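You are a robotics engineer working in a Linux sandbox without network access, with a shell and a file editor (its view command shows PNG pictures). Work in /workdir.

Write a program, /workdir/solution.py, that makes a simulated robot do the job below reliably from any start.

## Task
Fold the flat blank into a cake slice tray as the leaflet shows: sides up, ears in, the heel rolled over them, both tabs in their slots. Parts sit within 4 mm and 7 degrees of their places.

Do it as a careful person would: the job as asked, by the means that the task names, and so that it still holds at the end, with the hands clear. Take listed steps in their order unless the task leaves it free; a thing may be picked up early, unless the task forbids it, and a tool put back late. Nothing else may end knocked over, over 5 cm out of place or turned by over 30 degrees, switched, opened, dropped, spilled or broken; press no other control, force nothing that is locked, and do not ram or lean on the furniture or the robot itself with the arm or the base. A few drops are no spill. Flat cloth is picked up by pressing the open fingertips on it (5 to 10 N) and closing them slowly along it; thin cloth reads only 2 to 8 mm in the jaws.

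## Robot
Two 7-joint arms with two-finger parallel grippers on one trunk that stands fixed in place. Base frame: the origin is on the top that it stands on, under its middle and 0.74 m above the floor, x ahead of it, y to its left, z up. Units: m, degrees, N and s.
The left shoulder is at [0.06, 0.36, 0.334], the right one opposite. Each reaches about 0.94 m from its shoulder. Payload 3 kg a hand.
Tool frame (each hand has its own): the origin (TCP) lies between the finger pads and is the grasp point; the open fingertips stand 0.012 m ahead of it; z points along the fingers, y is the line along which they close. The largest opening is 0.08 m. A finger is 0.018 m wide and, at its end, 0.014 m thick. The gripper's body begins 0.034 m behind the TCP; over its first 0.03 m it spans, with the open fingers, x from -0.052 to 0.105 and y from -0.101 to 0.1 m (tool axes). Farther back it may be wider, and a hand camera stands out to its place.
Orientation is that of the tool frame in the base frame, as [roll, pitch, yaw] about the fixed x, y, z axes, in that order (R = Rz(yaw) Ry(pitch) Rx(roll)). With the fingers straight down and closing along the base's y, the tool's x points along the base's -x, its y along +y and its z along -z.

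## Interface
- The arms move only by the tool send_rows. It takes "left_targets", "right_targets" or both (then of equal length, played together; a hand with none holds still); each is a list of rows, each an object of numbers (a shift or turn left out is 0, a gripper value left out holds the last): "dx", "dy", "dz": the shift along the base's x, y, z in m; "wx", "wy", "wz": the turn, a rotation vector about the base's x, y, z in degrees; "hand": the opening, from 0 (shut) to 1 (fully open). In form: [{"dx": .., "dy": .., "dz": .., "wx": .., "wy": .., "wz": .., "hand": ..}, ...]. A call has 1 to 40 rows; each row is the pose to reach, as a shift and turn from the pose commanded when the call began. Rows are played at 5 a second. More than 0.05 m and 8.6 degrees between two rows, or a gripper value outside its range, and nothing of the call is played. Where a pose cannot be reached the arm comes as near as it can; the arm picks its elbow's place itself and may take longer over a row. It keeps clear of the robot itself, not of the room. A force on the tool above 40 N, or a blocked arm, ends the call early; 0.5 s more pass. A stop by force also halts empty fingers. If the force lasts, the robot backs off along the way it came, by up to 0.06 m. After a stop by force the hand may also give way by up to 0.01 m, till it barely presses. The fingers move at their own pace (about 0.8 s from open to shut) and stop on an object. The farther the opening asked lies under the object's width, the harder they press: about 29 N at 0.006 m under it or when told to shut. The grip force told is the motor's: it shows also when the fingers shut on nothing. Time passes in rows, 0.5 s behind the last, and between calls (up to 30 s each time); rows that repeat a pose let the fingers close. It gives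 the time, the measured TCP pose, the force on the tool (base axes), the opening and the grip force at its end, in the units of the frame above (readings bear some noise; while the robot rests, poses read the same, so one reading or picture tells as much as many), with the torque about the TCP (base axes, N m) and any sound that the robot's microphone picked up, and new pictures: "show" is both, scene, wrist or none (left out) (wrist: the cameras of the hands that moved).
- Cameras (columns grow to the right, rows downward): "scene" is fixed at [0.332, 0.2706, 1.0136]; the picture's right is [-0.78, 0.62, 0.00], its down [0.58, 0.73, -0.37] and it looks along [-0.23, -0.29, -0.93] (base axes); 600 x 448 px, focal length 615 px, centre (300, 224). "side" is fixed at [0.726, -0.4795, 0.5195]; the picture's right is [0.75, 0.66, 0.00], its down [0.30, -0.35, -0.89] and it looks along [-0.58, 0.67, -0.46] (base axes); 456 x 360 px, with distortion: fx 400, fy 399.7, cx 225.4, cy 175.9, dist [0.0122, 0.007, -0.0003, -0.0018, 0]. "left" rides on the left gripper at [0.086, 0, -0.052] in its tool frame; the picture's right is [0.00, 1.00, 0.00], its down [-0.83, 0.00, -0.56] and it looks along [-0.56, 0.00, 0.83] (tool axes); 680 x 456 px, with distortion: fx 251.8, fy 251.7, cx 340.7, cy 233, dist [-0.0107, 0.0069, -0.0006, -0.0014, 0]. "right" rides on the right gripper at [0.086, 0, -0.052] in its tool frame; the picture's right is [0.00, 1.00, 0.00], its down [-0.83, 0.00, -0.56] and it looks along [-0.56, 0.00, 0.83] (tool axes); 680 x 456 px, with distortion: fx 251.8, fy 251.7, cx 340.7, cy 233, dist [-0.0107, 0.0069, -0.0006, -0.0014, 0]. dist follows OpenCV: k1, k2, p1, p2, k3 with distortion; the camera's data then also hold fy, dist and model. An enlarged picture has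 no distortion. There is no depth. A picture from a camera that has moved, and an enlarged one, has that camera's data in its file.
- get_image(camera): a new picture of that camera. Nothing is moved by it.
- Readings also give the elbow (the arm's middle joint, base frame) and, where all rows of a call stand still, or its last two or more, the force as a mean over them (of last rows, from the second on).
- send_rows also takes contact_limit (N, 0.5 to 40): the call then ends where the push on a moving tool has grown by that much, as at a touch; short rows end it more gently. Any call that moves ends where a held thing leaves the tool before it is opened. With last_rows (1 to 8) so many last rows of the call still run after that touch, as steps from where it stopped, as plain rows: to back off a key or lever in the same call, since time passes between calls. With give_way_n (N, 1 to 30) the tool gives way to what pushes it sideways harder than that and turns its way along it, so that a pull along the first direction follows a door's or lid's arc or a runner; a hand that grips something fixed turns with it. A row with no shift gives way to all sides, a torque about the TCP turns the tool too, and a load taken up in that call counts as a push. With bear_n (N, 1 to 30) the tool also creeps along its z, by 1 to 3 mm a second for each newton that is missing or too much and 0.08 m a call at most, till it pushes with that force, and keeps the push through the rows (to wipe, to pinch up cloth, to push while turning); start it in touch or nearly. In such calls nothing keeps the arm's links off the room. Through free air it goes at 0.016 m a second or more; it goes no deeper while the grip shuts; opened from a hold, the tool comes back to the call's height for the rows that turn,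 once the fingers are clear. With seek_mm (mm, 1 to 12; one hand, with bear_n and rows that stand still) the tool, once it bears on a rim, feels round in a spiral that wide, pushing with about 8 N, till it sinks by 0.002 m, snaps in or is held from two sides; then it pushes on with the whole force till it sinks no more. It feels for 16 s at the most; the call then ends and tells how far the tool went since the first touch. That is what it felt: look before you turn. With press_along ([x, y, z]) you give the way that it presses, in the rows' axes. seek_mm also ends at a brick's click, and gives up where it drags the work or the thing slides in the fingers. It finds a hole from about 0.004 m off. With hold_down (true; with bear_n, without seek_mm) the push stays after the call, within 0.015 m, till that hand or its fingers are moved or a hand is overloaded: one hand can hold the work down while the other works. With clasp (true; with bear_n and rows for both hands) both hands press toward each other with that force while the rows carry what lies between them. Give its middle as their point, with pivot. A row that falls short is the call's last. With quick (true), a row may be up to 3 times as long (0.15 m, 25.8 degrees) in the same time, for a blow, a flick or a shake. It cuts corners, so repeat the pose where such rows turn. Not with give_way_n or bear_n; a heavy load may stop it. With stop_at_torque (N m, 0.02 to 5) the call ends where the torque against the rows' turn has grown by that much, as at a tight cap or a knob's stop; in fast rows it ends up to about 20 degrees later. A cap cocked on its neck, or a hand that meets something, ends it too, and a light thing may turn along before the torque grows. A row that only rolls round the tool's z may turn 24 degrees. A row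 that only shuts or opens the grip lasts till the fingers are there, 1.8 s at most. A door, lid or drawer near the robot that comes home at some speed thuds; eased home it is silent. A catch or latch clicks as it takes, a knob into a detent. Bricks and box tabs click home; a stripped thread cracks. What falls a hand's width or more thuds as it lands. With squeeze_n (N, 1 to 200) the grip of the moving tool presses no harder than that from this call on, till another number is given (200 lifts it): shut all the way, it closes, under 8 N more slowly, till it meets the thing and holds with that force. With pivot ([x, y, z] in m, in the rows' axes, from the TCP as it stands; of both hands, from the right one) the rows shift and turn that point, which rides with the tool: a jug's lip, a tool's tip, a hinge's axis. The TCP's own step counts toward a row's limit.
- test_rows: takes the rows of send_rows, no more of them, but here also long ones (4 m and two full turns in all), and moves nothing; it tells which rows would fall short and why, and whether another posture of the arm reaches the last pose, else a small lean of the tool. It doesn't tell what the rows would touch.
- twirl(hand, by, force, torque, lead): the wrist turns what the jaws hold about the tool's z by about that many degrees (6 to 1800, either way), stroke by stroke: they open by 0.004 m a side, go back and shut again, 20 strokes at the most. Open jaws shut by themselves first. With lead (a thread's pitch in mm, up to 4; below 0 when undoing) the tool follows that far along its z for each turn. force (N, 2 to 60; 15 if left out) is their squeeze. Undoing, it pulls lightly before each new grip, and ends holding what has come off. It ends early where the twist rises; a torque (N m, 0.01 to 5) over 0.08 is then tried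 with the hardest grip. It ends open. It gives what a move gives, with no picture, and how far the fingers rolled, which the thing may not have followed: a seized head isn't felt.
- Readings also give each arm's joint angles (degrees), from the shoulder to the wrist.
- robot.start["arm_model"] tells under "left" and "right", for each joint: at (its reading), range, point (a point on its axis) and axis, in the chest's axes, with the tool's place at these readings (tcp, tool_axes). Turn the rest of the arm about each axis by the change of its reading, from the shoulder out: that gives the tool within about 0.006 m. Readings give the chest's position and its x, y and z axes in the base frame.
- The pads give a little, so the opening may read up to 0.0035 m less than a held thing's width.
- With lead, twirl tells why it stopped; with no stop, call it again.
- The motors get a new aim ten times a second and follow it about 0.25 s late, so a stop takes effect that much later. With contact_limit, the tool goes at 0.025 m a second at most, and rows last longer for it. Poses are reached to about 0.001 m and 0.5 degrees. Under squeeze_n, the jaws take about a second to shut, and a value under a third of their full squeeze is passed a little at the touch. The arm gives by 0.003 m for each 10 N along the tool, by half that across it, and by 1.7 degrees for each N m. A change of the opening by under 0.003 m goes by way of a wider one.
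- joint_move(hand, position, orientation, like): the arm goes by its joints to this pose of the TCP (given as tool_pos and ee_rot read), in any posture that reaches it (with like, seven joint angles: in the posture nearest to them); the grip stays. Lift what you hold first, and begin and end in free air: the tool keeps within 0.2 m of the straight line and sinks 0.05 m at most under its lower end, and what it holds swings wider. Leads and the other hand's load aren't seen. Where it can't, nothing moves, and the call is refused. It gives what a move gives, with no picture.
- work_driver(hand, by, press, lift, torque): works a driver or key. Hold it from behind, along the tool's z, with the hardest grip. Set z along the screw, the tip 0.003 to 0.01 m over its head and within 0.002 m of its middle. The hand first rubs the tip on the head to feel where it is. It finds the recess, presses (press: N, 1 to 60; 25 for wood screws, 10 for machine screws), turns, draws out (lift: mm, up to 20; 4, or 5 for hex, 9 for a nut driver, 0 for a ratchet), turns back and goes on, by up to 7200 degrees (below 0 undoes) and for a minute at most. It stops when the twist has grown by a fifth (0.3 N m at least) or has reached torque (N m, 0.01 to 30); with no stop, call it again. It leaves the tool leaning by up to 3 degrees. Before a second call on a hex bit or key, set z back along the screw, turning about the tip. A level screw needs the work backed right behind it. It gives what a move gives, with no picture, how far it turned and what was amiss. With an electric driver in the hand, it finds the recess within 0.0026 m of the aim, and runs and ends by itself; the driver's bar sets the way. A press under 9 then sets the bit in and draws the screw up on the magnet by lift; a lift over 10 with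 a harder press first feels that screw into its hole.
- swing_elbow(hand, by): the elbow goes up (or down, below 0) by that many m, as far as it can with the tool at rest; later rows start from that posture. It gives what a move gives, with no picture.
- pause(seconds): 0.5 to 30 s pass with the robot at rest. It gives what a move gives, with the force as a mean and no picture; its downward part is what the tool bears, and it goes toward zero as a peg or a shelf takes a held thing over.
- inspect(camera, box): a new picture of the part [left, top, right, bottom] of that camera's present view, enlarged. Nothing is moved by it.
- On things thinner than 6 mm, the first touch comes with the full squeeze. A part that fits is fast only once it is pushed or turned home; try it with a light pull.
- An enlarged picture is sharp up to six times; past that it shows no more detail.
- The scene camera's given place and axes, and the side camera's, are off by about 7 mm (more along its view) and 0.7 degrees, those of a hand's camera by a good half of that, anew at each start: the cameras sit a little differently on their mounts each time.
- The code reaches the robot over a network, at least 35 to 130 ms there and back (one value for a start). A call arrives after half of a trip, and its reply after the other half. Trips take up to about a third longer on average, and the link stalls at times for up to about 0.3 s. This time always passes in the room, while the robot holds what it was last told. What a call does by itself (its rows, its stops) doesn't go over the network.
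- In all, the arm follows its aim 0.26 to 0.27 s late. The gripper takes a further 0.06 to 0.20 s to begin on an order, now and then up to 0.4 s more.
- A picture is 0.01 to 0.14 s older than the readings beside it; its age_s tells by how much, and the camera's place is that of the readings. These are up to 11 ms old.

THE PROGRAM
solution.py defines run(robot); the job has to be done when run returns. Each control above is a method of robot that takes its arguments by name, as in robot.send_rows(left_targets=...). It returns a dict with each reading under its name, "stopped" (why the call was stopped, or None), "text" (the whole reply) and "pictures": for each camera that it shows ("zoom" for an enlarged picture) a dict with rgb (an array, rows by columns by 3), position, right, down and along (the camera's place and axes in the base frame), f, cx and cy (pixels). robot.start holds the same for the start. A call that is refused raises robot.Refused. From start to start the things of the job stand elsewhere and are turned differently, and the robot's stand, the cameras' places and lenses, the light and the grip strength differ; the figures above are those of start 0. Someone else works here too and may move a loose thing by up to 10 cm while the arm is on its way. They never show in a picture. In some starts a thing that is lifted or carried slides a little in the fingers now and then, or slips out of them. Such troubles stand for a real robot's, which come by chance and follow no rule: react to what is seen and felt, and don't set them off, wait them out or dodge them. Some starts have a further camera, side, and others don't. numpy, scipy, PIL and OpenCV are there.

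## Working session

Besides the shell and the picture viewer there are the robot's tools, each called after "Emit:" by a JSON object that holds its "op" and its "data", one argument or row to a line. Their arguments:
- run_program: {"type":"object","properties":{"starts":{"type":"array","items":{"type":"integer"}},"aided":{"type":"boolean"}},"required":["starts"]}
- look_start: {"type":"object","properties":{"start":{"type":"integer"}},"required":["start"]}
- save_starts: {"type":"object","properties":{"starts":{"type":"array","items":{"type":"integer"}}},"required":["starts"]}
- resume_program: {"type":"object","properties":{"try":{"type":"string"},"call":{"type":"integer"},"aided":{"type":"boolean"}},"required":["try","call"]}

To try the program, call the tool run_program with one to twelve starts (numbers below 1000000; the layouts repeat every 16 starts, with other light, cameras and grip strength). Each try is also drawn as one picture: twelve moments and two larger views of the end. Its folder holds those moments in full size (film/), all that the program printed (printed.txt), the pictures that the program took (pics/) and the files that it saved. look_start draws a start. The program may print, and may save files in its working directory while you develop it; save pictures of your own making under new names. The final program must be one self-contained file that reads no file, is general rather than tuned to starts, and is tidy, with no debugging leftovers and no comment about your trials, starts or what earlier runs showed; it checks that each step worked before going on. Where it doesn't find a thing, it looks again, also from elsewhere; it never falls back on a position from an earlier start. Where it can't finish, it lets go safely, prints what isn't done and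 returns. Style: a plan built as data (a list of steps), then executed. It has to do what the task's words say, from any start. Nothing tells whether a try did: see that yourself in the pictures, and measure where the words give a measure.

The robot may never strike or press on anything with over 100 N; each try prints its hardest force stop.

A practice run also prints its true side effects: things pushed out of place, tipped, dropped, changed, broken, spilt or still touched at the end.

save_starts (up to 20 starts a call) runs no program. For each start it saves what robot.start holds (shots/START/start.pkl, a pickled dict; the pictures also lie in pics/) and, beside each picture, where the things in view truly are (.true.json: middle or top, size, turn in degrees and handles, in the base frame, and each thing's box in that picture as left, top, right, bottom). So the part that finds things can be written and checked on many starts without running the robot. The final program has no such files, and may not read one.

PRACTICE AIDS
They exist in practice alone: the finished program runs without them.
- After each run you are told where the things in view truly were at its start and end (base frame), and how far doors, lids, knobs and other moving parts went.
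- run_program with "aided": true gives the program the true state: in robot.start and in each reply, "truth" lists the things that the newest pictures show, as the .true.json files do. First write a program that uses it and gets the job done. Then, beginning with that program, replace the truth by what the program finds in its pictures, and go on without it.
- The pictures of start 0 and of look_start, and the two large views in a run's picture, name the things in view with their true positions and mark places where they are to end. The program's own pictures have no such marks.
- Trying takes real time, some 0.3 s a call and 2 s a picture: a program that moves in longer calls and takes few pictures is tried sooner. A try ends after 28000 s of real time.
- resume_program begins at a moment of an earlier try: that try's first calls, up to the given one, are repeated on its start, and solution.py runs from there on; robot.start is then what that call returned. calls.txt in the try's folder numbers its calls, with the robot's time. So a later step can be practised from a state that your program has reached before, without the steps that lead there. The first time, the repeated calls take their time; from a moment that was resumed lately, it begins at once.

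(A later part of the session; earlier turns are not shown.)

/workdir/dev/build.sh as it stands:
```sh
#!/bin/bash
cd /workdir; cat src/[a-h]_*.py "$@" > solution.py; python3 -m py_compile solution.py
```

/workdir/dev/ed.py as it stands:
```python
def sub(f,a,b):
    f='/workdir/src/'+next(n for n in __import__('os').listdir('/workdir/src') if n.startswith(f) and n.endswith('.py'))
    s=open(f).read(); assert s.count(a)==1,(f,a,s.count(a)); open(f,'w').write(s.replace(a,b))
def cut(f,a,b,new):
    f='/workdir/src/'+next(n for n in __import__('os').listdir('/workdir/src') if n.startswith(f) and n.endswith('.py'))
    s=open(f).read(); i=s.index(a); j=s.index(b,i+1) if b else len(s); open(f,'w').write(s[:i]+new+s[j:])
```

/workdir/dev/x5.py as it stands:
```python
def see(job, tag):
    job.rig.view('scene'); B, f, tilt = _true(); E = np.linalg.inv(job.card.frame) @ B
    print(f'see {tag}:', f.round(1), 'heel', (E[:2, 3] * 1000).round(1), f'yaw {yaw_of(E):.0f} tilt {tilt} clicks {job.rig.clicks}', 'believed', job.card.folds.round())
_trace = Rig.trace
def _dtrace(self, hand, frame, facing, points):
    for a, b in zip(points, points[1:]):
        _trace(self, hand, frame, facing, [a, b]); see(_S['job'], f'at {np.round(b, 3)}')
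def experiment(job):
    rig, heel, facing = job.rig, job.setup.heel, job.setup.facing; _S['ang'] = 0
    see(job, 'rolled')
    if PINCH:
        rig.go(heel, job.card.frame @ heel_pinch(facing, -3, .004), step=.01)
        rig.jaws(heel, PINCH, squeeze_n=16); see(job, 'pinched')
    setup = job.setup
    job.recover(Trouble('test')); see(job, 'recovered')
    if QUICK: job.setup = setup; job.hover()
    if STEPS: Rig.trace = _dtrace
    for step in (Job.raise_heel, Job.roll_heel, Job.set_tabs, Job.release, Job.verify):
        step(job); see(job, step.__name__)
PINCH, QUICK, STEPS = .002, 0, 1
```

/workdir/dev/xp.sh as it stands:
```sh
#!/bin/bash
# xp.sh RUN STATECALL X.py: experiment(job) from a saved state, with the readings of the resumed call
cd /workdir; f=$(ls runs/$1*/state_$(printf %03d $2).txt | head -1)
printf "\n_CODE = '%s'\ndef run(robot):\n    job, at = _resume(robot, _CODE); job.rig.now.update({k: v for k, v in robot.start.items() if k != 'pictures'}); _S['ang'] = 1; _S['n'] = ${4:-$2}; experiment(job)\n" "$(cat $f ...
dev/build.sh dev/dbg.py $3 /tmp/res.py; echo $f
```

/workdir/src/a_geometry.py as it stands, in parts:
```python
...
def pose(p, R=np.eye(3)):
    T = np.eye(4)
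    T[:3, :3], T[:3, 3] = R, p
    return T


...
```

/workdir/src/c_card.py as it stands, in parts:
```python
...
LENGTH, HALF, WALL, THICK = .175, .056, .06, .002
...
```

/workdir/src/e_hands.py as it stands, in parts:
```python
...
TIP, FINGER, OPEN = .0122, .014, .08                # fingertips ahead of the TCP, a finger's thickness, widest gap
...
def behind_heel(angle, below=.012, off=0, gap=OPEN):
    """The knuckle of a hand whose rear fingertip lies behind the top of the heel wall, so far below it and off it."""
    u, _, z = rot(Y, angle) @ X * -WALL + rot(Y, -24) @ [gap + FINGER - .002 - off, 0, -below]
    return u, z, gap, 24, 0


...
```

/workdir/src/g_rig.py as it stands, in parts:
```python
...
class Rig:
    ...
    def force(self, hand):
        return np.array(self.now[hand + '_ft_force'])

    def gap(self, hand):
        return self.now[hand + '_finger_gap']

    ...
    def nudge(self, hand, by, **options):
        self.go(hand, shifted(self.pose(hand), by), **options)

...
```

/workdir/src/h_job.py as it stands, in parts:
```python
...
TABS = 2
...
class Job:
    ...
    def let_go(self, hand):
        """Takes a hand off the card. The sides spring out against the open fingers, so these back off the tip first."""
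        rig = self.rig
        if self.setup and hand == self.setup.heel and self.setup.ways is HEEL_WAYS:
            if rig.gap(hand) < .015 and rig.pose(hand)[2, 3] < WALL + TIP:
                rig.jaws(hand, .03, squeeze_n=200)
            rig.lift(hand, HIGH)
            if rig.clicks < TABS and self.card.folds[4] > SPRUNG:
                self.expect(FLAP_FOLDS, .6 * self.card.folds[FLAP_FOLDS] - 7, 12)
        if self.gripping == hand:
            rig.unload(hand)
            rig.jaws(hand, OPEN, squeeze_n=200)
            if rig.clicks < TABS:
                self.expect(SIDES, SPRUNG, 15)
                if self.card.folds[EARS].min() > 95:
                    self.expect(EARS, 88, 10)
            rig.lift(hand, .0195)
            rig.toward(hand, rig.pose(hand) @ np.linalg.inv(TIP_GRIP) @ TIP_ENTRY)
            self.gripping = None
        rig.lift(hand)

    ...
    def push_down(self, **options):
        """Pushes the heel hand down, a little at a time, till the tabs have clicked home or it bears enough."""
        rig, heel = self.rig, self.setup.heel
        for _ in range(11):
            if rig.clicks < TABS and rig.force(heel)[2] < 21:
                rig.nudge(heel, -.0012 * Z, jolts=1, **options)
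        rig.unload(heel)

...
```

```bash
cd /workdir; cut -c1-190 runs/079_start127/log.txt | awk '!/ fit /||!s[$1]++' | grep -v join | head -130
```

```text
see rolled: [ 88.8  87.1 107.    nan  90.2 102.3  60.4] heel [1.  0.5] yaw -1 tilt 0 clicks 0 believed [ 88.  88. 106. 106.  90. 104.  57.]
  [258] send l n1 p 5.2 0.2 33.1 F 11.6 -0.7 -2.7 g 18.1/6
  [259] send l n5 p 5.1 0.2 33.7 F 9.2 0.4 0.0 g 13.7/15
see pinched: [ 88.7  87.1 107.    nan  90.   92.1  73.9] heel [-1.3  0.3] yaw -1 tilt 1 clicks 0 believed [ 88.  88. 106. 106.  90. 104.  57.]
  [261] send l n5 p 5.5 -0.0 33.9 F 1.7 -1.0 0.1 g 30.4/1
  [262] send l n5 p 2.6 0.3 137.8 F 0.4 0.2 -0.5 g 30.4/0
  [263] send r n1 p 171.9 -2.1 16.9 F 0.9 -0.4 0.0 g 16.3/1
  [264] send r n5 p 172.0 -1.9 17.0 F 0.6 0.1 0.8 g 80.2/0
  [265] send r n2 p 208.5 -2.5 17.5 F 1.0 0.3 0.1 g 80.2/0
  [266] send r n3 p 208.0 -3.8 89.6 F 0.6 -0.6 -0.6 g 80.2/0
[268] fit 0.2258 -0.1195 -68.6 moved [-1.89 0.793] -0.5 folds [59 57 86 87 48 59 36] agree 1.58 133 stray 0.00 doubt 0.3 0.2 0.1 | err -0.6 1.0 0.4 true [58 59 88 87 50 59 39]
see recovered: [58.4 58.8 87.7 86.9 50.4 58.8 39.1] heel [ 0.6 -0.5] yaw -0 tilt 0 clicks 0 believed [59. 57. 86. 87. 48. 59. 36.]
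[271] leaflet [-0.081  0.023] 179 score 0.69
[271] setup heel of 1: ease 9 merit -0 [ 0.226 -0.12 ] -69 tip right 90 way 0 [[77, 16, -76, 156, -140, -25, 33], [-22, 52, 89, 145, -66, 59, -42]] t 38
[271] setup heel of 30133: ease 9 merit -0 [ 0.226 -0.12 ] -69 tip right 90 way 0 [[77, 16, -76, 156, -140, -25, 33], [-22, 52, 89, 145, -66, 59, -42]] t 50
[271] setup heel of 1: ease 9 merit -0 [ 0.226 -0.12 ] -69 tip right 90 way 0 [[77, 16, -76, 156, -140, -25, 33], [-22, 52, 89, 145, -66, 59, -42]] t 50
[275] fit 0.2264 -0.1194 -68.8 moved [0.089 0.616] -0.2 folds [59 57 85 86 50 57 36] agree 1.23 111 stray 0.00 doubt 0.3 0.3 0.1 | err -0.6 1.4 0.2 true [58 59 88 87 50 59 39]
  [276] send r n4 p 201.4 0.1 20.9 F 0.5 -0.5 0.9 g 80.2/0
  [277] send r n5 p 164.4 -0.3 18.5 F 0.5 -0.6 0.5 g 80.2/0
  [278] send r n5 p 164.4 -0.2 18.5 F 0.8 -1.1 -0.2 g 44.1/0
  [279] send r n1 p 164.9 -0.2 21.8 F 0.0 0.1 0.3 g 44.1/1
  [280] send r n1 p 163.9 -0.3 18.9 F -0.6 0.6 -0.4 g 44.1/0
  [281] send r n1 p 163.8 0.2 15.5 F 0.7 -1.0 0.2 g 44.1/0
  [282] send r n1 p 163.8 0.9 12.7 F -0.2 -0.3 0.2 g 44.1/0
  [283] send r n1 p 163.6 -0.2 10.4 F 0.1 0.2 -0.1 g 44.1/0
  [284] send r n1 p 163.4 -0.1 9.6 F -0.4 0.8 11.9 g 44.1/0
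  [285] send r n1 p 163.6 -0.3 9.5 F -2.3 0.4 17.7 g 44.0/1
[287] fit 0.2253 -0.1159 -68.5 moved [-3.641 0.208] 0.3 folds [67 64 85 86 49 57 37] agree 0.58 68 stray 0.00 doubt 0.4 0.4 0.2 | err -0.5 0.6 0.5 true [67 66 88 87 50 59 39]
  [288] send l n4 p -33.8 -0.2 103.6 F -0.2 0.7 0.5 g 79.7/0
  [289] send l n19 p -6.4 0.1 46.0 F 0.4 0.3 0.9 g 79.7/0
see at [ 0.043  0.069  0.08  24.     0.   ]: [66.5 66.  87.5 86.8 49.7 58.8 39. ] heel [0.5 0.2] yaw -0 tilt 0 clicks 0 believed [67. 64. 85. 86. 49. 57. 37.]
  [291] send l n3 p 0.1 -0.3 49.8 F -0.6 0.3 0.0 g 79.7/0
see at [ 0.05   0.072  0.08  24.     0.   ]: [66.5 66.  87.5 86.8 49.7 58.8 39. ] heel [0.5 0.2] yaw -0 tilt 0 clicks 0 believed [67. 64. 85. 86. 49. 57. 37.]
  [293] send l n2 p 3.8 -0.1 53.3 F -0.0 -0.6 0.5 g 79.7/0
see at [ 0.053  0.075  0.08  24.     0.   ]: [66.4 66.  87.5 86.8 51.6 58.8 39. ] heel [0.5 0.2] yaw -0 tilt 0 clicks 0 believed [67. 64. 85. 86. 49. 57. 37.]
  [295] send l n2 p 6.8 -0.2 54.4 F -0.4 0.3 0.2 g 79.7/0
see at [ 0.056  0.077  0.08  24.     0.   ]: [66.4 66.  87.5 86.8 54.6 58.7 39. ] heel [0.5 0.2] yaw -0 tilt 0 clicks 0 believed [67. 64. 85. 86. 49. 57. 37.]
  [297] send l n2 p 11.4 0.4 57.4 F 0.0 -0.8 -1.3 g 80.0/1
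see at [ 0.06   0.079  0.08  24.     0.   ]: [66.4 65.9 90.1 89.8 59.9 58.7 39. ] heel [0.5 0.2] yaw -0 tilt 0 clicks 0 believed [67. 64. 85. 86. 49. 57. 37.]
  [299] send l n2 p 14.9 0.3 58.5 F -0.5 -0.1 0.5 g 80.0/1
see at [ 0.064  0.081  0.08  24.     0.   ]: [66.4 65.9 92.2 91.9 63.4 58.7 39. ] heel [0.5 0.2] yaw -0 tilt 0 clicks 0 believed [67. 64. 85. 86. 49. 57. 37.]
  [301] send r n1 p 168.1 -2.0 18.3 F 0.6 0.2 -0.4 g 44.1/1
  [302] send r n5 p 167.9 -1.3 19.2 F -0.5 -0.5 -0.4 g 18.4/8
  [303] send r n5 p 167.9 -1.2 19.2 F 0.6 -0.1 -0.4 g 21.8/1
  [304] send r n1 p 167.8 -1.3 16.6 F 0.0 0.9 -0.5 g 21.5/1
  [305] send r n1 p 166.6 -0.9 14.3 F -0.4 -0.0 5.5 g 21.5/1
  [306] send r n1 p 166.7 -1.1 14.0 F -1.4 1.5 19.4 g 21.5/1
[308] fit 0.2262 -0.1197 -68.3 moved [ 3.84 -0.62] 0.2 folds [ 87 88 106 106 60 60 38] agree 0.60 78 stray 0.00 doubt 0.2 0.5 0.1 | err -0.7 0.8 0.7 true [ 87 88 104 104 60 59 39]
see raise_heel: [ 87.1  88.  103.6 104.1  59.4  58.7  39. ] heel [0.7 0.2] yaw -1 tilt 0 clicks 0 believed [ 87.  88. 106. 106.  60.  60.  38.]
  [310] send l n2 p 13.4 0.0 58.8 F -0.7 -0.2 -0.2 g 79.7/0
  [311] send l n4 p 25.1 0.4 65.0 F 0.7 0.4 0.0 g 79.7/0
see at [ 0.074  0.087  0.08  24.     0.   ]: [ 87.1  87.9 105.5 105.7  75.9  58.7  39. ] heel [ 1.6 -0.1] yaw -1 tilt 0 clicks 0 believed [ 87.  88. 106. 106.  60.  60.  38.]
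  [313] send l n4 p 34.5 -0.3 68.9 F -1.5 -0.7 -1.1 g 79.8/0
see at [ 0.084  0.091  0.08  24.     0.   ]: [ 87.1  87.9 106.6 106.7  87.1  58.6  39. ] heel [ 1.6 -0.1] yaw -1 tilt 0 clicks 0 believed [ 87.  88. 106. 106.  60.  60.  38.]
  [315] send l n11 p 18.7 -0.3 62.2 F -0.4 0.1 -1.2 g 44.6/1
see at [ 0.052  0.077  0.045 24.     0.   ]: [ 87.1  87.9 106.6 106.7  87.4  58.5  38.9] heel [ 1.6 -0.1] yaw -1 tilt 0 clicks 0 believed [ 87.  88. 106. 106.  60.  60.  38.]
  [317] send l n3 p 10.3 1.0 57.2 F -0.2 0.1 -0.1 g 39.4/1
see at [ 0.043  0.069  0.039 21.     0.   ]: [ 87.1  87.9 105.9 106.   80.1  60.6  39.2] heel [ 1.6 -0.1] yaw -1 tilt 0 clicks 0 believed [ 87.  88. 106. 106.  60.  60.  38.]
  [319] send l n4 p 14.9 -0.9 49.6 F -0.9 0.6 -0.5 g 33.7/1
see at [ 0.044  0.058  0.034 15.     0.   ]: [ 87.1  87.9 106.6 106.7  87.4  68.1  44.3] heel [ 1.6 -0.1] yaw -1 tilt 0 clicks 0 believed [ 87.  88. 106. 106.  60.  60.  38.]
  [321] send l n5 p 12.5 -0.2 41.2 F -0.3 -0.2 0.4 g 27.7/0
see at [ 0.04   0.046  0.029 10.     0.   ]: [ 87.2  87.8 106.6 106.7  87.5  73.   61.2] heel [ 1.6 -0.1] yaw -1 tilt 0 clicks 0 believed [ 87.  88. 106. 106.  60.  60.  38.]
  [323] send l n4 p 8.4 -0.1 33.9 F 1.1 0.0 0.6 g 22.6/1
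see at [0.034 0.036 0.023 5.    0.   ]: [ 87.2  87.8 106.8 106.9  89.5  86.6  68. ] heel [ 1.6 -0.1] yaw -1 tilt 0 clicks 0 believed [ 87.  88. 106. 106.  60.  60.  38.]
  [325] send l n3 p 5.9 0.8 32.5 F 3.1 -0.4 3.1 g 16.2/1
see at [0.028 0.031 0.016 0.    0.   ]: [ 87.2  87.8 106.9 106.9  90.   92.7  73.2] heel [ 1.6 -0.1] yaw -1 tilt 0 clicks 0 believed [ 87.  88. 106. 106.  60.  60.  38.]
see roll_heel: [ 87.2  87.8 106.9 106.9  90.   92.7  73.2] heel [ 1.6 -0.1] yaw -1 tilt 0 clicks 0 believed [ 87.  88. 106. 106.  90. 104.  57.]
  [328] send l n1 p 5.3 0.7 32.9 F 8.2 0.6 2.5 g 17.4/4
  [329] send l n12 p 0.9 -1.2 33.2 F 6.6 -0.2 -0.7 g 6.4/22
  [330] send l n1 p 1.1 -1.2 32.9 F 6.1 1.1 2.6 g 6.3/22
  [331] send l n1 p 1.3 -1.2 32.8 F 6.9 2.1 6.4 g 6.3/22
  [332] send l n1 p 1.4 -1.2 32.8 F 4.9 -0.3 8.4 g 6.3/22
  [333] send l n1 p 1.4 -1.2 32.8 F 3.2 2.6 12.8 g 6.3/22
  [334] send l n1 p 1.5 -1.2 32.7 F 3.2 0.9 15.3 g 6.3/22
  [335] send l n1 p 1.5 -1.3 32.7 F 4.0 -0.1 16.1 g 6.3/22
  [336] send l n1 p 1.5 -1.2 32.4 F 3.3 0.8 18.3 g 6.3/22
  [337] send l n1 p 1.4 -1.4 31.9 F 2.2 0.5 22.2 g 6.4/22 TEXT ['heard: click, click']
  [338] send l n1 p 1.1 -1.4 31.9 F 7.7 -0.4 3.0 g 6.4/22
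  [339] send l n1 p 1.0 -1.2 31.9 F 10.3 -0.9 -0.2 g 6.4/22
  [340] send l n5 p 1.5 -1.1 32.0 F -0.1 -0.6 0.6 g 30.5/0
see set_tabs: [ 87.4  87.5 106.9 106.9  90.3  87.5  92.6] heel [ 0.3 -2.2] yaw 0 tilt 0 clicks 2 believed [ 90.  90. 108. 108.  90.  90.  90.]
  [342] send l n5 p -0.2 0.1 138.1 F -0.2 0.5 -1.0 g 30.5/0
  [343] send r n1 p 164.0 -1.8 16.7 F -0.8 -0.4 -0.5 g 21.8/0
  [344] send r n5 p 164.1 -1.7 16.7 F -0.9 -0.2 0.1 g 80.1/0
  [345] send r n2 p 198.8 -2.4 17.0 F -0.5 -0.2 -0.3 g 80.1/0
  [346] send r n3 p 197.8 -2.7 89.1 F -1.3 0.6 -0.1 g 80.1/0
  [347] send r n2 p 198.5 -1.9 122.5 F -0.4 -0.3 -0.3 g 80.1/0
[349] fit 0.2261 -0.1225 -68.0 moved [ 2.513 -1.049] 0.3 folds [ 87 88 108 108 88 90 90] agree 1.31 115 stray 0.00 doubt 0.3 0.6 0.1 | err 0.9 0.7 0.0 true [ 87 88 107 107 90 87 93]
see release: [ 87.4  87.5 106.9 106.9  90.3  87.4  92.6] heel [-0.9 -0.6] yaw -0 tilt 0 clicks 2 believed [ 87.  88. 108. 108.  88.  90.  90.]
see verify: [ 87.4  87.5 106.9 106.9  90.3  87.4  92.6] heel [-0.9 -0.6] yaw -0 tilt 0 clicks 2 believed [ 87.  88. 108. 108.  88.  90.  90.]
```

```bash
cd /workdir; cat > /tmp/e1.py <<'EOF'
import sys; sys.path.insert(0,'dev')
from ed import *
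sub('e', '''    return u, z, gap, 24, 0
''', '''    return u, max(z, .047), gap, 24, 0
''')
sub('h', '''            if rig.clicks < TABS and rig.force(heel)[2] < 21:
                rig.nudge(heel, -.0012 * Z, jolts=1, **options)''', '''            if rig.clicks < TABS and rig.force(heel)[2] < 24:
                rig.nudge(heel, -.0012 * Z, gap=0, jolts=1, **options)''')
sub('h', '''        for _ in range(11):''', '''        for _ in range(12):''')
EOF
python3 /tmp/e1.py; sed -i 's/^PINCH, QUICK, STEPS = .*/PINCH, QUICK, STEPS = .002, 1, 1/; s/job.setup = setup; job.hover()/job.setup = setup; job.hover(); job.grip(setup.tip); see(job, "gripped")/' dev/x5.py;  dev/xp.sh 075_start127 256 dev/x5.py 256
```

```text
runs/075_start127/state_256.txt
```

Emit:
{"op": "resume_program", "data": {
  "try": "075_start127",
  "call": 256,
  "aided": true
}}

```text
start 127: the program ran to its end; ended at 666 s after 91 calls; force stops 0; side effects: none; picture: runs/080_start127/film.png
truly, at the start (base frame, m): cake slice blank middle [0.191, 0.053, 0.001], turned -26.0 degrees; letter k block middle [0.23, 0.48, 0.012], turned 98.0 degrees
truly, at the end (base frame, m): cake slice blank middle [0.258, -0.203, 0.001], turned -159.0 degrees; cake slice blank wall top middle [0.227, -0.124, 0.061], turned to 87.2 degrees (shut 90.0, open 0.0); cake slice blank inner wall middle [0.228, -0.126, 0.033], turned to 92.5 degrees (shut 90.0, open 0.0); cake slice blank heel wall middle [0.226, -0.121, 0.031], turned to 90.3 degrees (shut 90.0, open 0.0); cake slice blank right ear middle [0.195, -0.136, 0.031], turned to 106.9 degrees (shut 107.0, open 0.0); cake slice blank left ear middle [0.259, -0.111, 0.031], turned to 106.9 degrees (shut 107.0, open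 0.0); cake slice blank right side middle [0.231, -0.215, 0.031], turned to 87.4 degrees (shut 90.0, open 0.0); cake slice blank left side middle [0.286, -0.193, 0.031], turned to 88.0 degrees (shut 90.0, open 0.0); leaflet middle [-0.172, 0.027, 0.133], turned 87.0 degrees
truly, parts that move: cake slice blank inner wall turns from 90 (shut) to 0 (open) degrees: 60.3 at the start, 39.2 to 101.8 on the way, 92.5 at the end; cake slice blank heel wall turns from 90 (shut) to 0 (open) degrees: 90.2 at the start, 39.3 to 90.6 on the way, 90.3 at the end; cake slice blank wall top turns from 90 (shut) to 0 (open) degrees: 102.3 at the start, 58.5 to 102.3 on the way, 87.2 at the end; cake slice blank left ear turns from 107 (shut) to 0 (open) degrees: 107 at the start, 87.5 to 107 on the way, 106.9 at the end; cake slice blank right side turns from 90 (shut) to 0 (open) degrees: 87 at the start, 58.8 to 90.6 on the way, 87.4 at the end; cake slice blank left side turns from 90 (shut) to 0 (open) degrees: 88.8 at the start, 58.4 to 91.4 on the way, 88 at the end; cake slice blank right ear turns from 107 (shut) to 0 (open) degrees: 86.9 at the start, 86.7 to 107 on the way, 106.9 at the end
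  0.078  0.08  24.     0.   ]: [66.  65.5 88.6 88.2 58.  58.7 39.3] heel [ 0.1 -0.5] yaw -0 tilt 0 clicks 0 believed [66. 65. 85. 87. 40. 53. 41.]
[300] see at [ 0.064  0.081  0.08  24.     0.   ]: [65.9 65.5 91.9 91.7 63.5 58.7 39.3] heel [ 0.1 -0.5] yaw -0 tilt 0 clicks 0 believed [66. 65. 85. 87. 40. 53. 41.]
[309] see raise_heel: [ 88.1  87.4 104.2 103.7  59.   58.6  39.3] heel [1.  0.7] yaw -1 tilt 0 clicks 0 believed [ 88.  89. 106. 106.  58.  57.  42.]
[312] see at [ 0.074  0.087  0.08  24.     0.   ]: [ 88.1  87.4 105.8 105.6  76.1  58.6  39.3] heel [ 0.7 -0.2] yaw -1 tilt 0 clicks 0 believed [ 88.  89. 106. 106.  58.  57.  42.]
[314] see at [ 0.084  0.091  0.08  24.     0.   ]: [ 88.1  87.4 106.8 106.7  88.1  58.6  39.3] heel [ 0.7 -0.2] yaw -1 tilt 0 clicks 0 believed [ 88.  89. 106. 106.  58.  57.  42.]
[316] see at [ 0.052  0.077  0.045 24.     0.   ]: [ 88.1  87.4 106.8 106.7  88.   58.5  39.2] heel [ 0.7 -0.2] yaw -1 tilt 0 clicks 0 believed [ 88.  89. 106. 106.  58.  57.  42.]
[318] see at [ 0.043  0.069  0.039 21.     0.   ]: [ 88.1  87.4 106.4 106.3  83.5  58.5  39.2] heel [ 0.7 -0.2] yaw -1 tilt 0 clicks 0 believed [ 88.  89. 106. 106.  58.  57.  42.]
[320] see at [ 0.044  0.058  0.034 15.     0.   ]: [ 88.1  87.4 106.6 106.6  86.4  68.1  45. ] heel [ 0.7 -0.2] yaw -1 tilt 0 clicks 0 believed [ 88.  89. 106. 106.  58.  57.  42.]
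[322] see at [ 0.04   0.046  0.029 10.     0.   ]: [ 88.1  87.4 106.7 106.6  87.5  78.   53.4] heel [ 0.7 -0.2] yaw -1 tilt 0 clicks 0 believed [ 88.  89. 106. 106.  58.  57.  42.]
[324] see at [0.034 0.036 0.023 5.    0.   ]: [ 88.1  87.4 106.9 106.8  89.2  84.7  66.8] heel [-0.3  0.1] yaw -1 tilt 0 clicks 0 believed [ 88.  89. 106. 106.  58.  57.  42.]
[326] see at [0.028 0.031 0.016 0.    0.   ]: [ 88.1  87.4 106.9 106.9  89.9  92.9  70.1] heel [-0.3  0.1] yaw -1 tilt 0 clicks 0 believed [ 88.  89. 106. 106.  58.  57.  42.]
[327] see roll_heel: [ 88.1  87.4 106.9 106.9  89.9  92.9  70.1] heel [-0.3  0.1] yaw -1 tilt 0 clicks 0 believed [ 88.  89. 106. 106.  90. 104.  57.]
[337] see set_tabs: [ 88.   87.4 106.9 106.9  90.3  87.2  92.6] heel [-0.3  0.1] yaw -1 tilt 0 clicks 2 believed [ 90.  90. 108. 108.  90.  90.  90.]
[346] see release: [ 88.   87.4 106.9 106.9  90.3  87.2  92.5] heel [-0.1  0.6] yaw -1 tilt 0 clicks 2 believed [ 88.  88. 108. 108.  88.  90.  90.]
[347] see verify: [ 88.   87.4 106.9 106.9  90.3  87.2  92.5] heel [-0.1  0.6] yaw -1 tilt 0 clicks 2 believed [ 88.  88. 108. 108.  88.  90.  90.]
```

```bash
cd /workdir; cut -c1-190 runs/080_start127/log.txt | awk '!/ fit /||!s[$1]++' | grep -v join | sed -n '12,110p'
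```

```text
see recovered: [58.4 58.8 87.7 86.9 50.5 58.9 39.5] heel [ 0.3 -0.6] yaw -0 tilt 0 clicks 0 believed [59. 57. 86. 87. 49. 59. 36.]
  [270] send l n4 p -79.0 0.6 143.1 F -0.1 -0.4 0.0 g 30.2/0
[272] fit 0.2263 -0.1197 -68.7 moved [0.017 0.152] -0.2 folds [59 57 85 87 50 56 36] agree 1.16 110 stray 0.00 doubt 0.3 0.3 0.1 | err -0.3 1.2 0.3 true [58 59 88 87 50 59 40]
  [273] send r n4 p 199.3 2.1 19.7 F -0.0 -0.1 0.8 g 80.0/0
  [274] send r n5 p 164.9 -0.4 18.6 F -0.7 0.2 -1.0 g 80.0/0
  [275] send r n5 p 164.8 -0.5 19.1 F -1.1 0.1 -0.3 g 18.0/9
see gripped: [ 91.1  90.6 105.1 104.6  39.3  58.7  39.4] heel [ 2.5 -2.1] yaw 1 tilt 0 clicks 0 believed [90. 90. 85. 87. 50. 56. 36.]
  [277] send r n5 p 164.9 -0.4 19.0 F -0.4 0.1 -0.2 g 44.0/0
  [278] send r n1 p 164.5 0.1 21.9 F -0.2 -0.5 0.5 g 43.8/0
  [279] send r n1 p 164.4 0.3 19.5 F 0.4 -0.6 0.4 g 43.8/0
  [280] send r n1 p 164.5 -0.0 16.1 F -0.5 0.1 0.4 g 43.8/0
  [281] send r n1 p 164.8 0.4 14.0 F 0.0 -0.5 0.3 g 43.8/0
  [282] send r n1 p 164.7 -0.1 10.0 F 0.1 -1.2 -0.2 g 44.0/0
  [283] send r n1 p 164.4 0.1 9.5 F -0.0 -0.6 9.9 g 44.0/1
  [284] send r n1 p 164.4 -0.2 9.3 F 0.8 0.8 12.8 g 44.0/0
  [285] send r n1 p 164.2 -0.2 9.2 F 1.3 -0.2 16.6 g 44.0/1
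[287] fit 0.2272 -0.1159 -69.6 moved [-3.231 2.291] -0.9 folds [66 65 85 86 50 54 34] agree 0.47 60 stray 0.03 doubt 0.7 0.5 0.3 | err 1.5 1.2 -0.6 true [66 66 88 87 40 59 39]
  [288] send l n5 p -41.0 -0.6 94.5 F -0.3 1.1 0.5 g 80.1/0
  [289] send l n19 p -14.0 0.6 39.8 F -0.6 0.4 -0.5 g 80.1/0
see at [ 0.036  0.062  0.08  24.     0.   ]: [66.  65.5 87.5 86.7 40.5 58.7 39.3] heel [ 0.1 -0.5] yaw -0 tilt 0 clicks 0 believed [66. 65. 85. 87. 40. 53. 41.]
  [291] send l n3 p -5.7 0.4 43.8 F -0.2 -1.0 -0.3 g 80.1/0
see at [ 0.043  0.065  0.08  24.     0.   ]: [66.  65.5 87.5 86.7 40.5 58.7 39.3] heel [ 0.1 -0.5] yaw -0 tilt 0 clicks 0 believed [66. 65. 85. 87. 40. 53. 41.]
  [293] send l n2 p -1.8 -0.8 47.4 F -0.5 0.2 -0.5 g 80.1/0
see at [ 0.047  0.07   0.08  24.     0.   ]: [66.  65.5 87.5 86.7 44.3 58.7 39.3] heel [ 0.1 -0.5] yaw -0 tilt 0 clicks 0 believed [66. 65. 85. 87. 40. 53. 41.]
  [295] send l n2 p 2.6 0.0 50.6 F 0.0 -1.1 0.1 g 80.1/0
see at [ 0.052  0.074  0.08  24.     0.   ]: [66.  65.5 87.5 86.7 50.1 58.7 39.3] heel [ 0.1 -0.5] yaw -0 tilt 0 clicks 0 believed [66. 65. 85. 87. 40. 53. 41.]
  [297] send l n2 p 8.9 0.3 57.1 F -0.4 -0.6 0.2 g 80.1/0
see at [ 0.058  0.078  0.08  24.     0.   ]: [66.  65.5 88.6 88.2 58.  58.7 39.3] heel [ 0.1 -0.5] yaw -0 tilt 0 clicks 0 believed [66. 65. 85. 87. 40. 53. 41.]
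  [299] send l n2 p 14.7 -0.3 58.1 F 0.3 -0.0 0.2 g 80.1/0
see at [ 0.064  0.081  0.08  24.     0.   ]: [65.9 65.5 91.9 91.7 63.5 58.7 39.3] heel [ 0.1 -0.5] yaw -0 tilt 0 clicks 0 believed [66. 65. 85. 87. 40. 53. 41.]
  [301] send r n1 p 169.8 -1.3 18.8 F -0.3 0.4 0.2 g 43.9/0
  [302] send r n5 p 169.5 -0.9 19.7 F -0.6 0.0 0.1 g 17.4/9
  [303] send r n5 p 169.5 -0.8 19.5 F 0.5 0.4 0.2 g 20.7/1
  [304] send r n1 p 169.4 -2.1 16.4 F 0.5 0.1 -0.1 g 20.7/1
  [305] send r n1 p 168.6 -1.5 14.4 F -1.1 -0.2 6.7 g 20.8/1
  [306] send r n1 p 168.3 -1.4 14.2 F 1.7 0.6 19.8 g 20.7/0
[308] fit 0.2256 -0.1196 -68.3 moved [ 4.487 -1.195] 0.3 folds [ 88 89 106 106 58 57 42] agree 0.59 82 stray 0.00 doubt 0.2 0.6 0.1 | err -1.0 0.3 0.7 true [ 88 87 104 104 59 59 39]
see raise_heel: [ 88.1  87.4 104.2 103.7  59.   58.6  39.3] heel [1.  0.7] yaw -1 tilt 0 clicks 0 believed [ 88.  89. 106. 106.  58.  57.  42.]
  [310] send l n2 p 13.0 0.1 58.7 F -0.7 -0.7 -0.7 g 80.1/0
  [311] send l n4 p 24.2 0.3 65.1 F -0.1 -0.1 -0.1 g 80.1/0
see at [ 0.074  0.087  0.08  24.     0.   ]: [ 88.1  87.4 105.8 105.6  76.1  58.6  39.3] heel [ 0.7 -0.2] yaw -1 tilt 0 clicks 0 believed [ 88.  89. 106. 106.  58.  57.  42.]
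  [313] send l n4 p 34.4 -0.3 69.2 F -0.5 -0.0 -0.6 g 80.1/0
see at [ 0.084  0.091  0.08  24.     0.   ]: [ 88.1  87.4 106.8 106.7  88.1  58.6  39.3] heel [ 0.7 -0.2] yaw -1 tilt 0 clicks 0 believed [ 88.  89. 106. 106.  58.  57.  42.]
  [315] send l n11 p 18.5 0.1 62.2 F -1.3 -0.7 0.2 g 45.3/1
see at [ 0.052  0.077  0.045 24.     0.   ]: [ 88.1  87.4 106.8 106.7  88.   58.5  39.2] heel [ 0.7 -0.2] yaw -1 tilt 0 clicks 0 believed [ 88.  89. 106. 106.  58.  57.  42.]
  [317] send l n3 p 12.6 -0.4 57.0 F -0.8 0.3 0.0 g 39.6/0
see at [ 0.043  0.069  0.039 21.     0.   ]: [ 88.1  87.4 106.4 106.3  83.5  58.5  39.2] heel [ 0.7 -0.2] yaw -1 tilt 0 clicks 0 believed [ 88.  89. 106. 106.  58.  57.  42.]
  [319] send l n4 p 13.4 -0.3 49.5 F -0.7 0.3 -0.7 g 34.3/1
see at [ 0.044  0.058  0.034 15.     0.   ]: [ 88.1  87.4 106.6 106.6  86.4  68.1  45. ] heel [ 0.7 -0.2] yaw -1 tilt 0 clicks 0 believed [ 88.  89. 106. 106.  58.  57.  42.]
  [321] send l n5 p 12.0 1.0 41.9 F 1.1 -0.5 1.4 g 28.8/0
see at [ 0.04   0.046  0.029 10.     0.   ]: [ 88.1  87.4 106.7 106.6  87.5  78.   53.4] heel [ 0.7 -0.2] yaw -1 tilt 0 clicks 0 believed [ 88.  89. 106. 106.  58.  57.  42.]
  [323] send l n4 p 8.4 -0.2 33.8 F 1.3 -0.8 0.4 g 23.5/1
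see at [0.034 0.036 0.023 5.    0.   ]: [ 88.1  87.4 106.9 106.8  89.2  84.7  66.8] heel [-0.3  0.1] yaw -1 tilt 0 clicks 0 believed [ 88.  89. 106. 106.  58.  57.  42.]
  [325] send l n3 p 6.6 -1.1 30.5 F 1.7 0.4 0.0 g 16.7/0
see at [0.028 0.031 0.016 0.    0.   ]: [ 88.1  87.4 106.9 106.9  89.9  92.9  70.1] heel [-0.3  0.1] yaw -1 tilt 0 clicks 0 believed [ 88.  89. 106. 106.  58.  57.  42.]
see roll_heel: [ 88.1  87.4 106.9 106.9  89.9  92.9  70.1] heel [-0.3  0.1] yaw -1 tilt 0 clicks 0 believed [ 88.  89. 106. 106.  90. 104.  57.]
  [328] send l n1 p 4.1 0.3 33.2 F 5.1 -0.3 -0.5 g 17.2/2
  [329] send l n12 p 0.9 0.2 33.8 F 5.4 -1.0 0.5 g 6.6/17
  [330] send l n1 p 1.0 0.1 33.3 F 2.5 -0.9 0.6 g 6.8/12
  [331] send l n1 p 0.9 0.1 33.2 F 1.9 -0.6 4.2 g 6.8/12
  [332] send l n1 p 0.9 0.1 33.2 F 3.5 -0.1 6.4 g 6.8/12
  [333] send l n1 p 0.9 0.1 33.1 F 3.1 0.3 8.5 g 6.8/12
  [334] send l n1 p 1.1 0.4 32.7 F 1.9 0.9 12.2 g 6.8/12 TEXT ['heard: click, click']
  [335] send l n1 p 1.0 0.4 32.7 F 1.3 0.2 1.8 g 6.8/12
  [336] send l n5 p 0.1 0.2 31.8 F -0.1 0.2 0.5 g 29.9/0
see set_tabs: [ 88.   87.4 106.9 106.9  90.3  87.2  92.6] heel [-0.3  0.1] yaw -1 tilt 0 clicks 2 believed [ 90.  90. 108. 108.  90.  90.  90.]
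  [338] send l n5 p -1.6 -0.7 140.2 F -0.3 0.1 -0.2 g 29.9/0
  [339] send r n1 p 165.0 -1.3 17.2 F -0.2 -0.9 0.1 g 20.7/0
  [340] send r n5 p 165.0 -1.1 17.4 F -0.1 1.1 -0.7 g 79.9/0
  [341] send r n2 p 199.3 -2.5 15.8 F -1.7 0.3 0.1 g 79.9/0
  [342] send r n3 p 199.3 -2.4 90.8 F -0.5 -0.1 0.3 g 79.9/0
  [343] send r n2 p 199.0 -1.4 120.1 F 0.1 -0.3 -0.2 g 79.9/0
[345] fit 0.2262 -0.1216 -68.2 moved [ 2.084 -0.237] 0.2 folds [ 88 88 108 108 88 90 90] agree 1.29 120 stray 0.00 doubt 0.3 0.6 0.1 | err 0.1 0.7 0.8 true [ 88 87 107 107 90 87 92]
see release: [ 88.   87.4 106.9 106.9  90.3  87.2  92.5] heel [-0.1  0.6] yaw -1 tilt 0 clicks 2 believed [ 88.  88. 108. 108.  88.  90.  90.]
see verify: [ 88.   87.4 106.9 106.9  90.3  87.2  92.5] heel [-0.1  0.6] yaw -1 tilt 0 clicks 2 believed [ 88.  88. 108. 108.  88.  90.  90.]
```

```bash
cd /workdir; cat > /tmp/e1.py <<'EOF'
import sys; sys.path.insert(0,'dev')
from ed import *
sub('h', '''            if rig.gap(hand) < .015 and rig.pose(hand)[2, 3] < WALL + TIP:''', '''            if .003 < rig.gap(hand) < .015:''')
EOF
python3 /tmp/e1.py; tar czf dev/keep/src_081.tgz src; dev/build.sh dev/dbg.py
```

```text
(no output)
```

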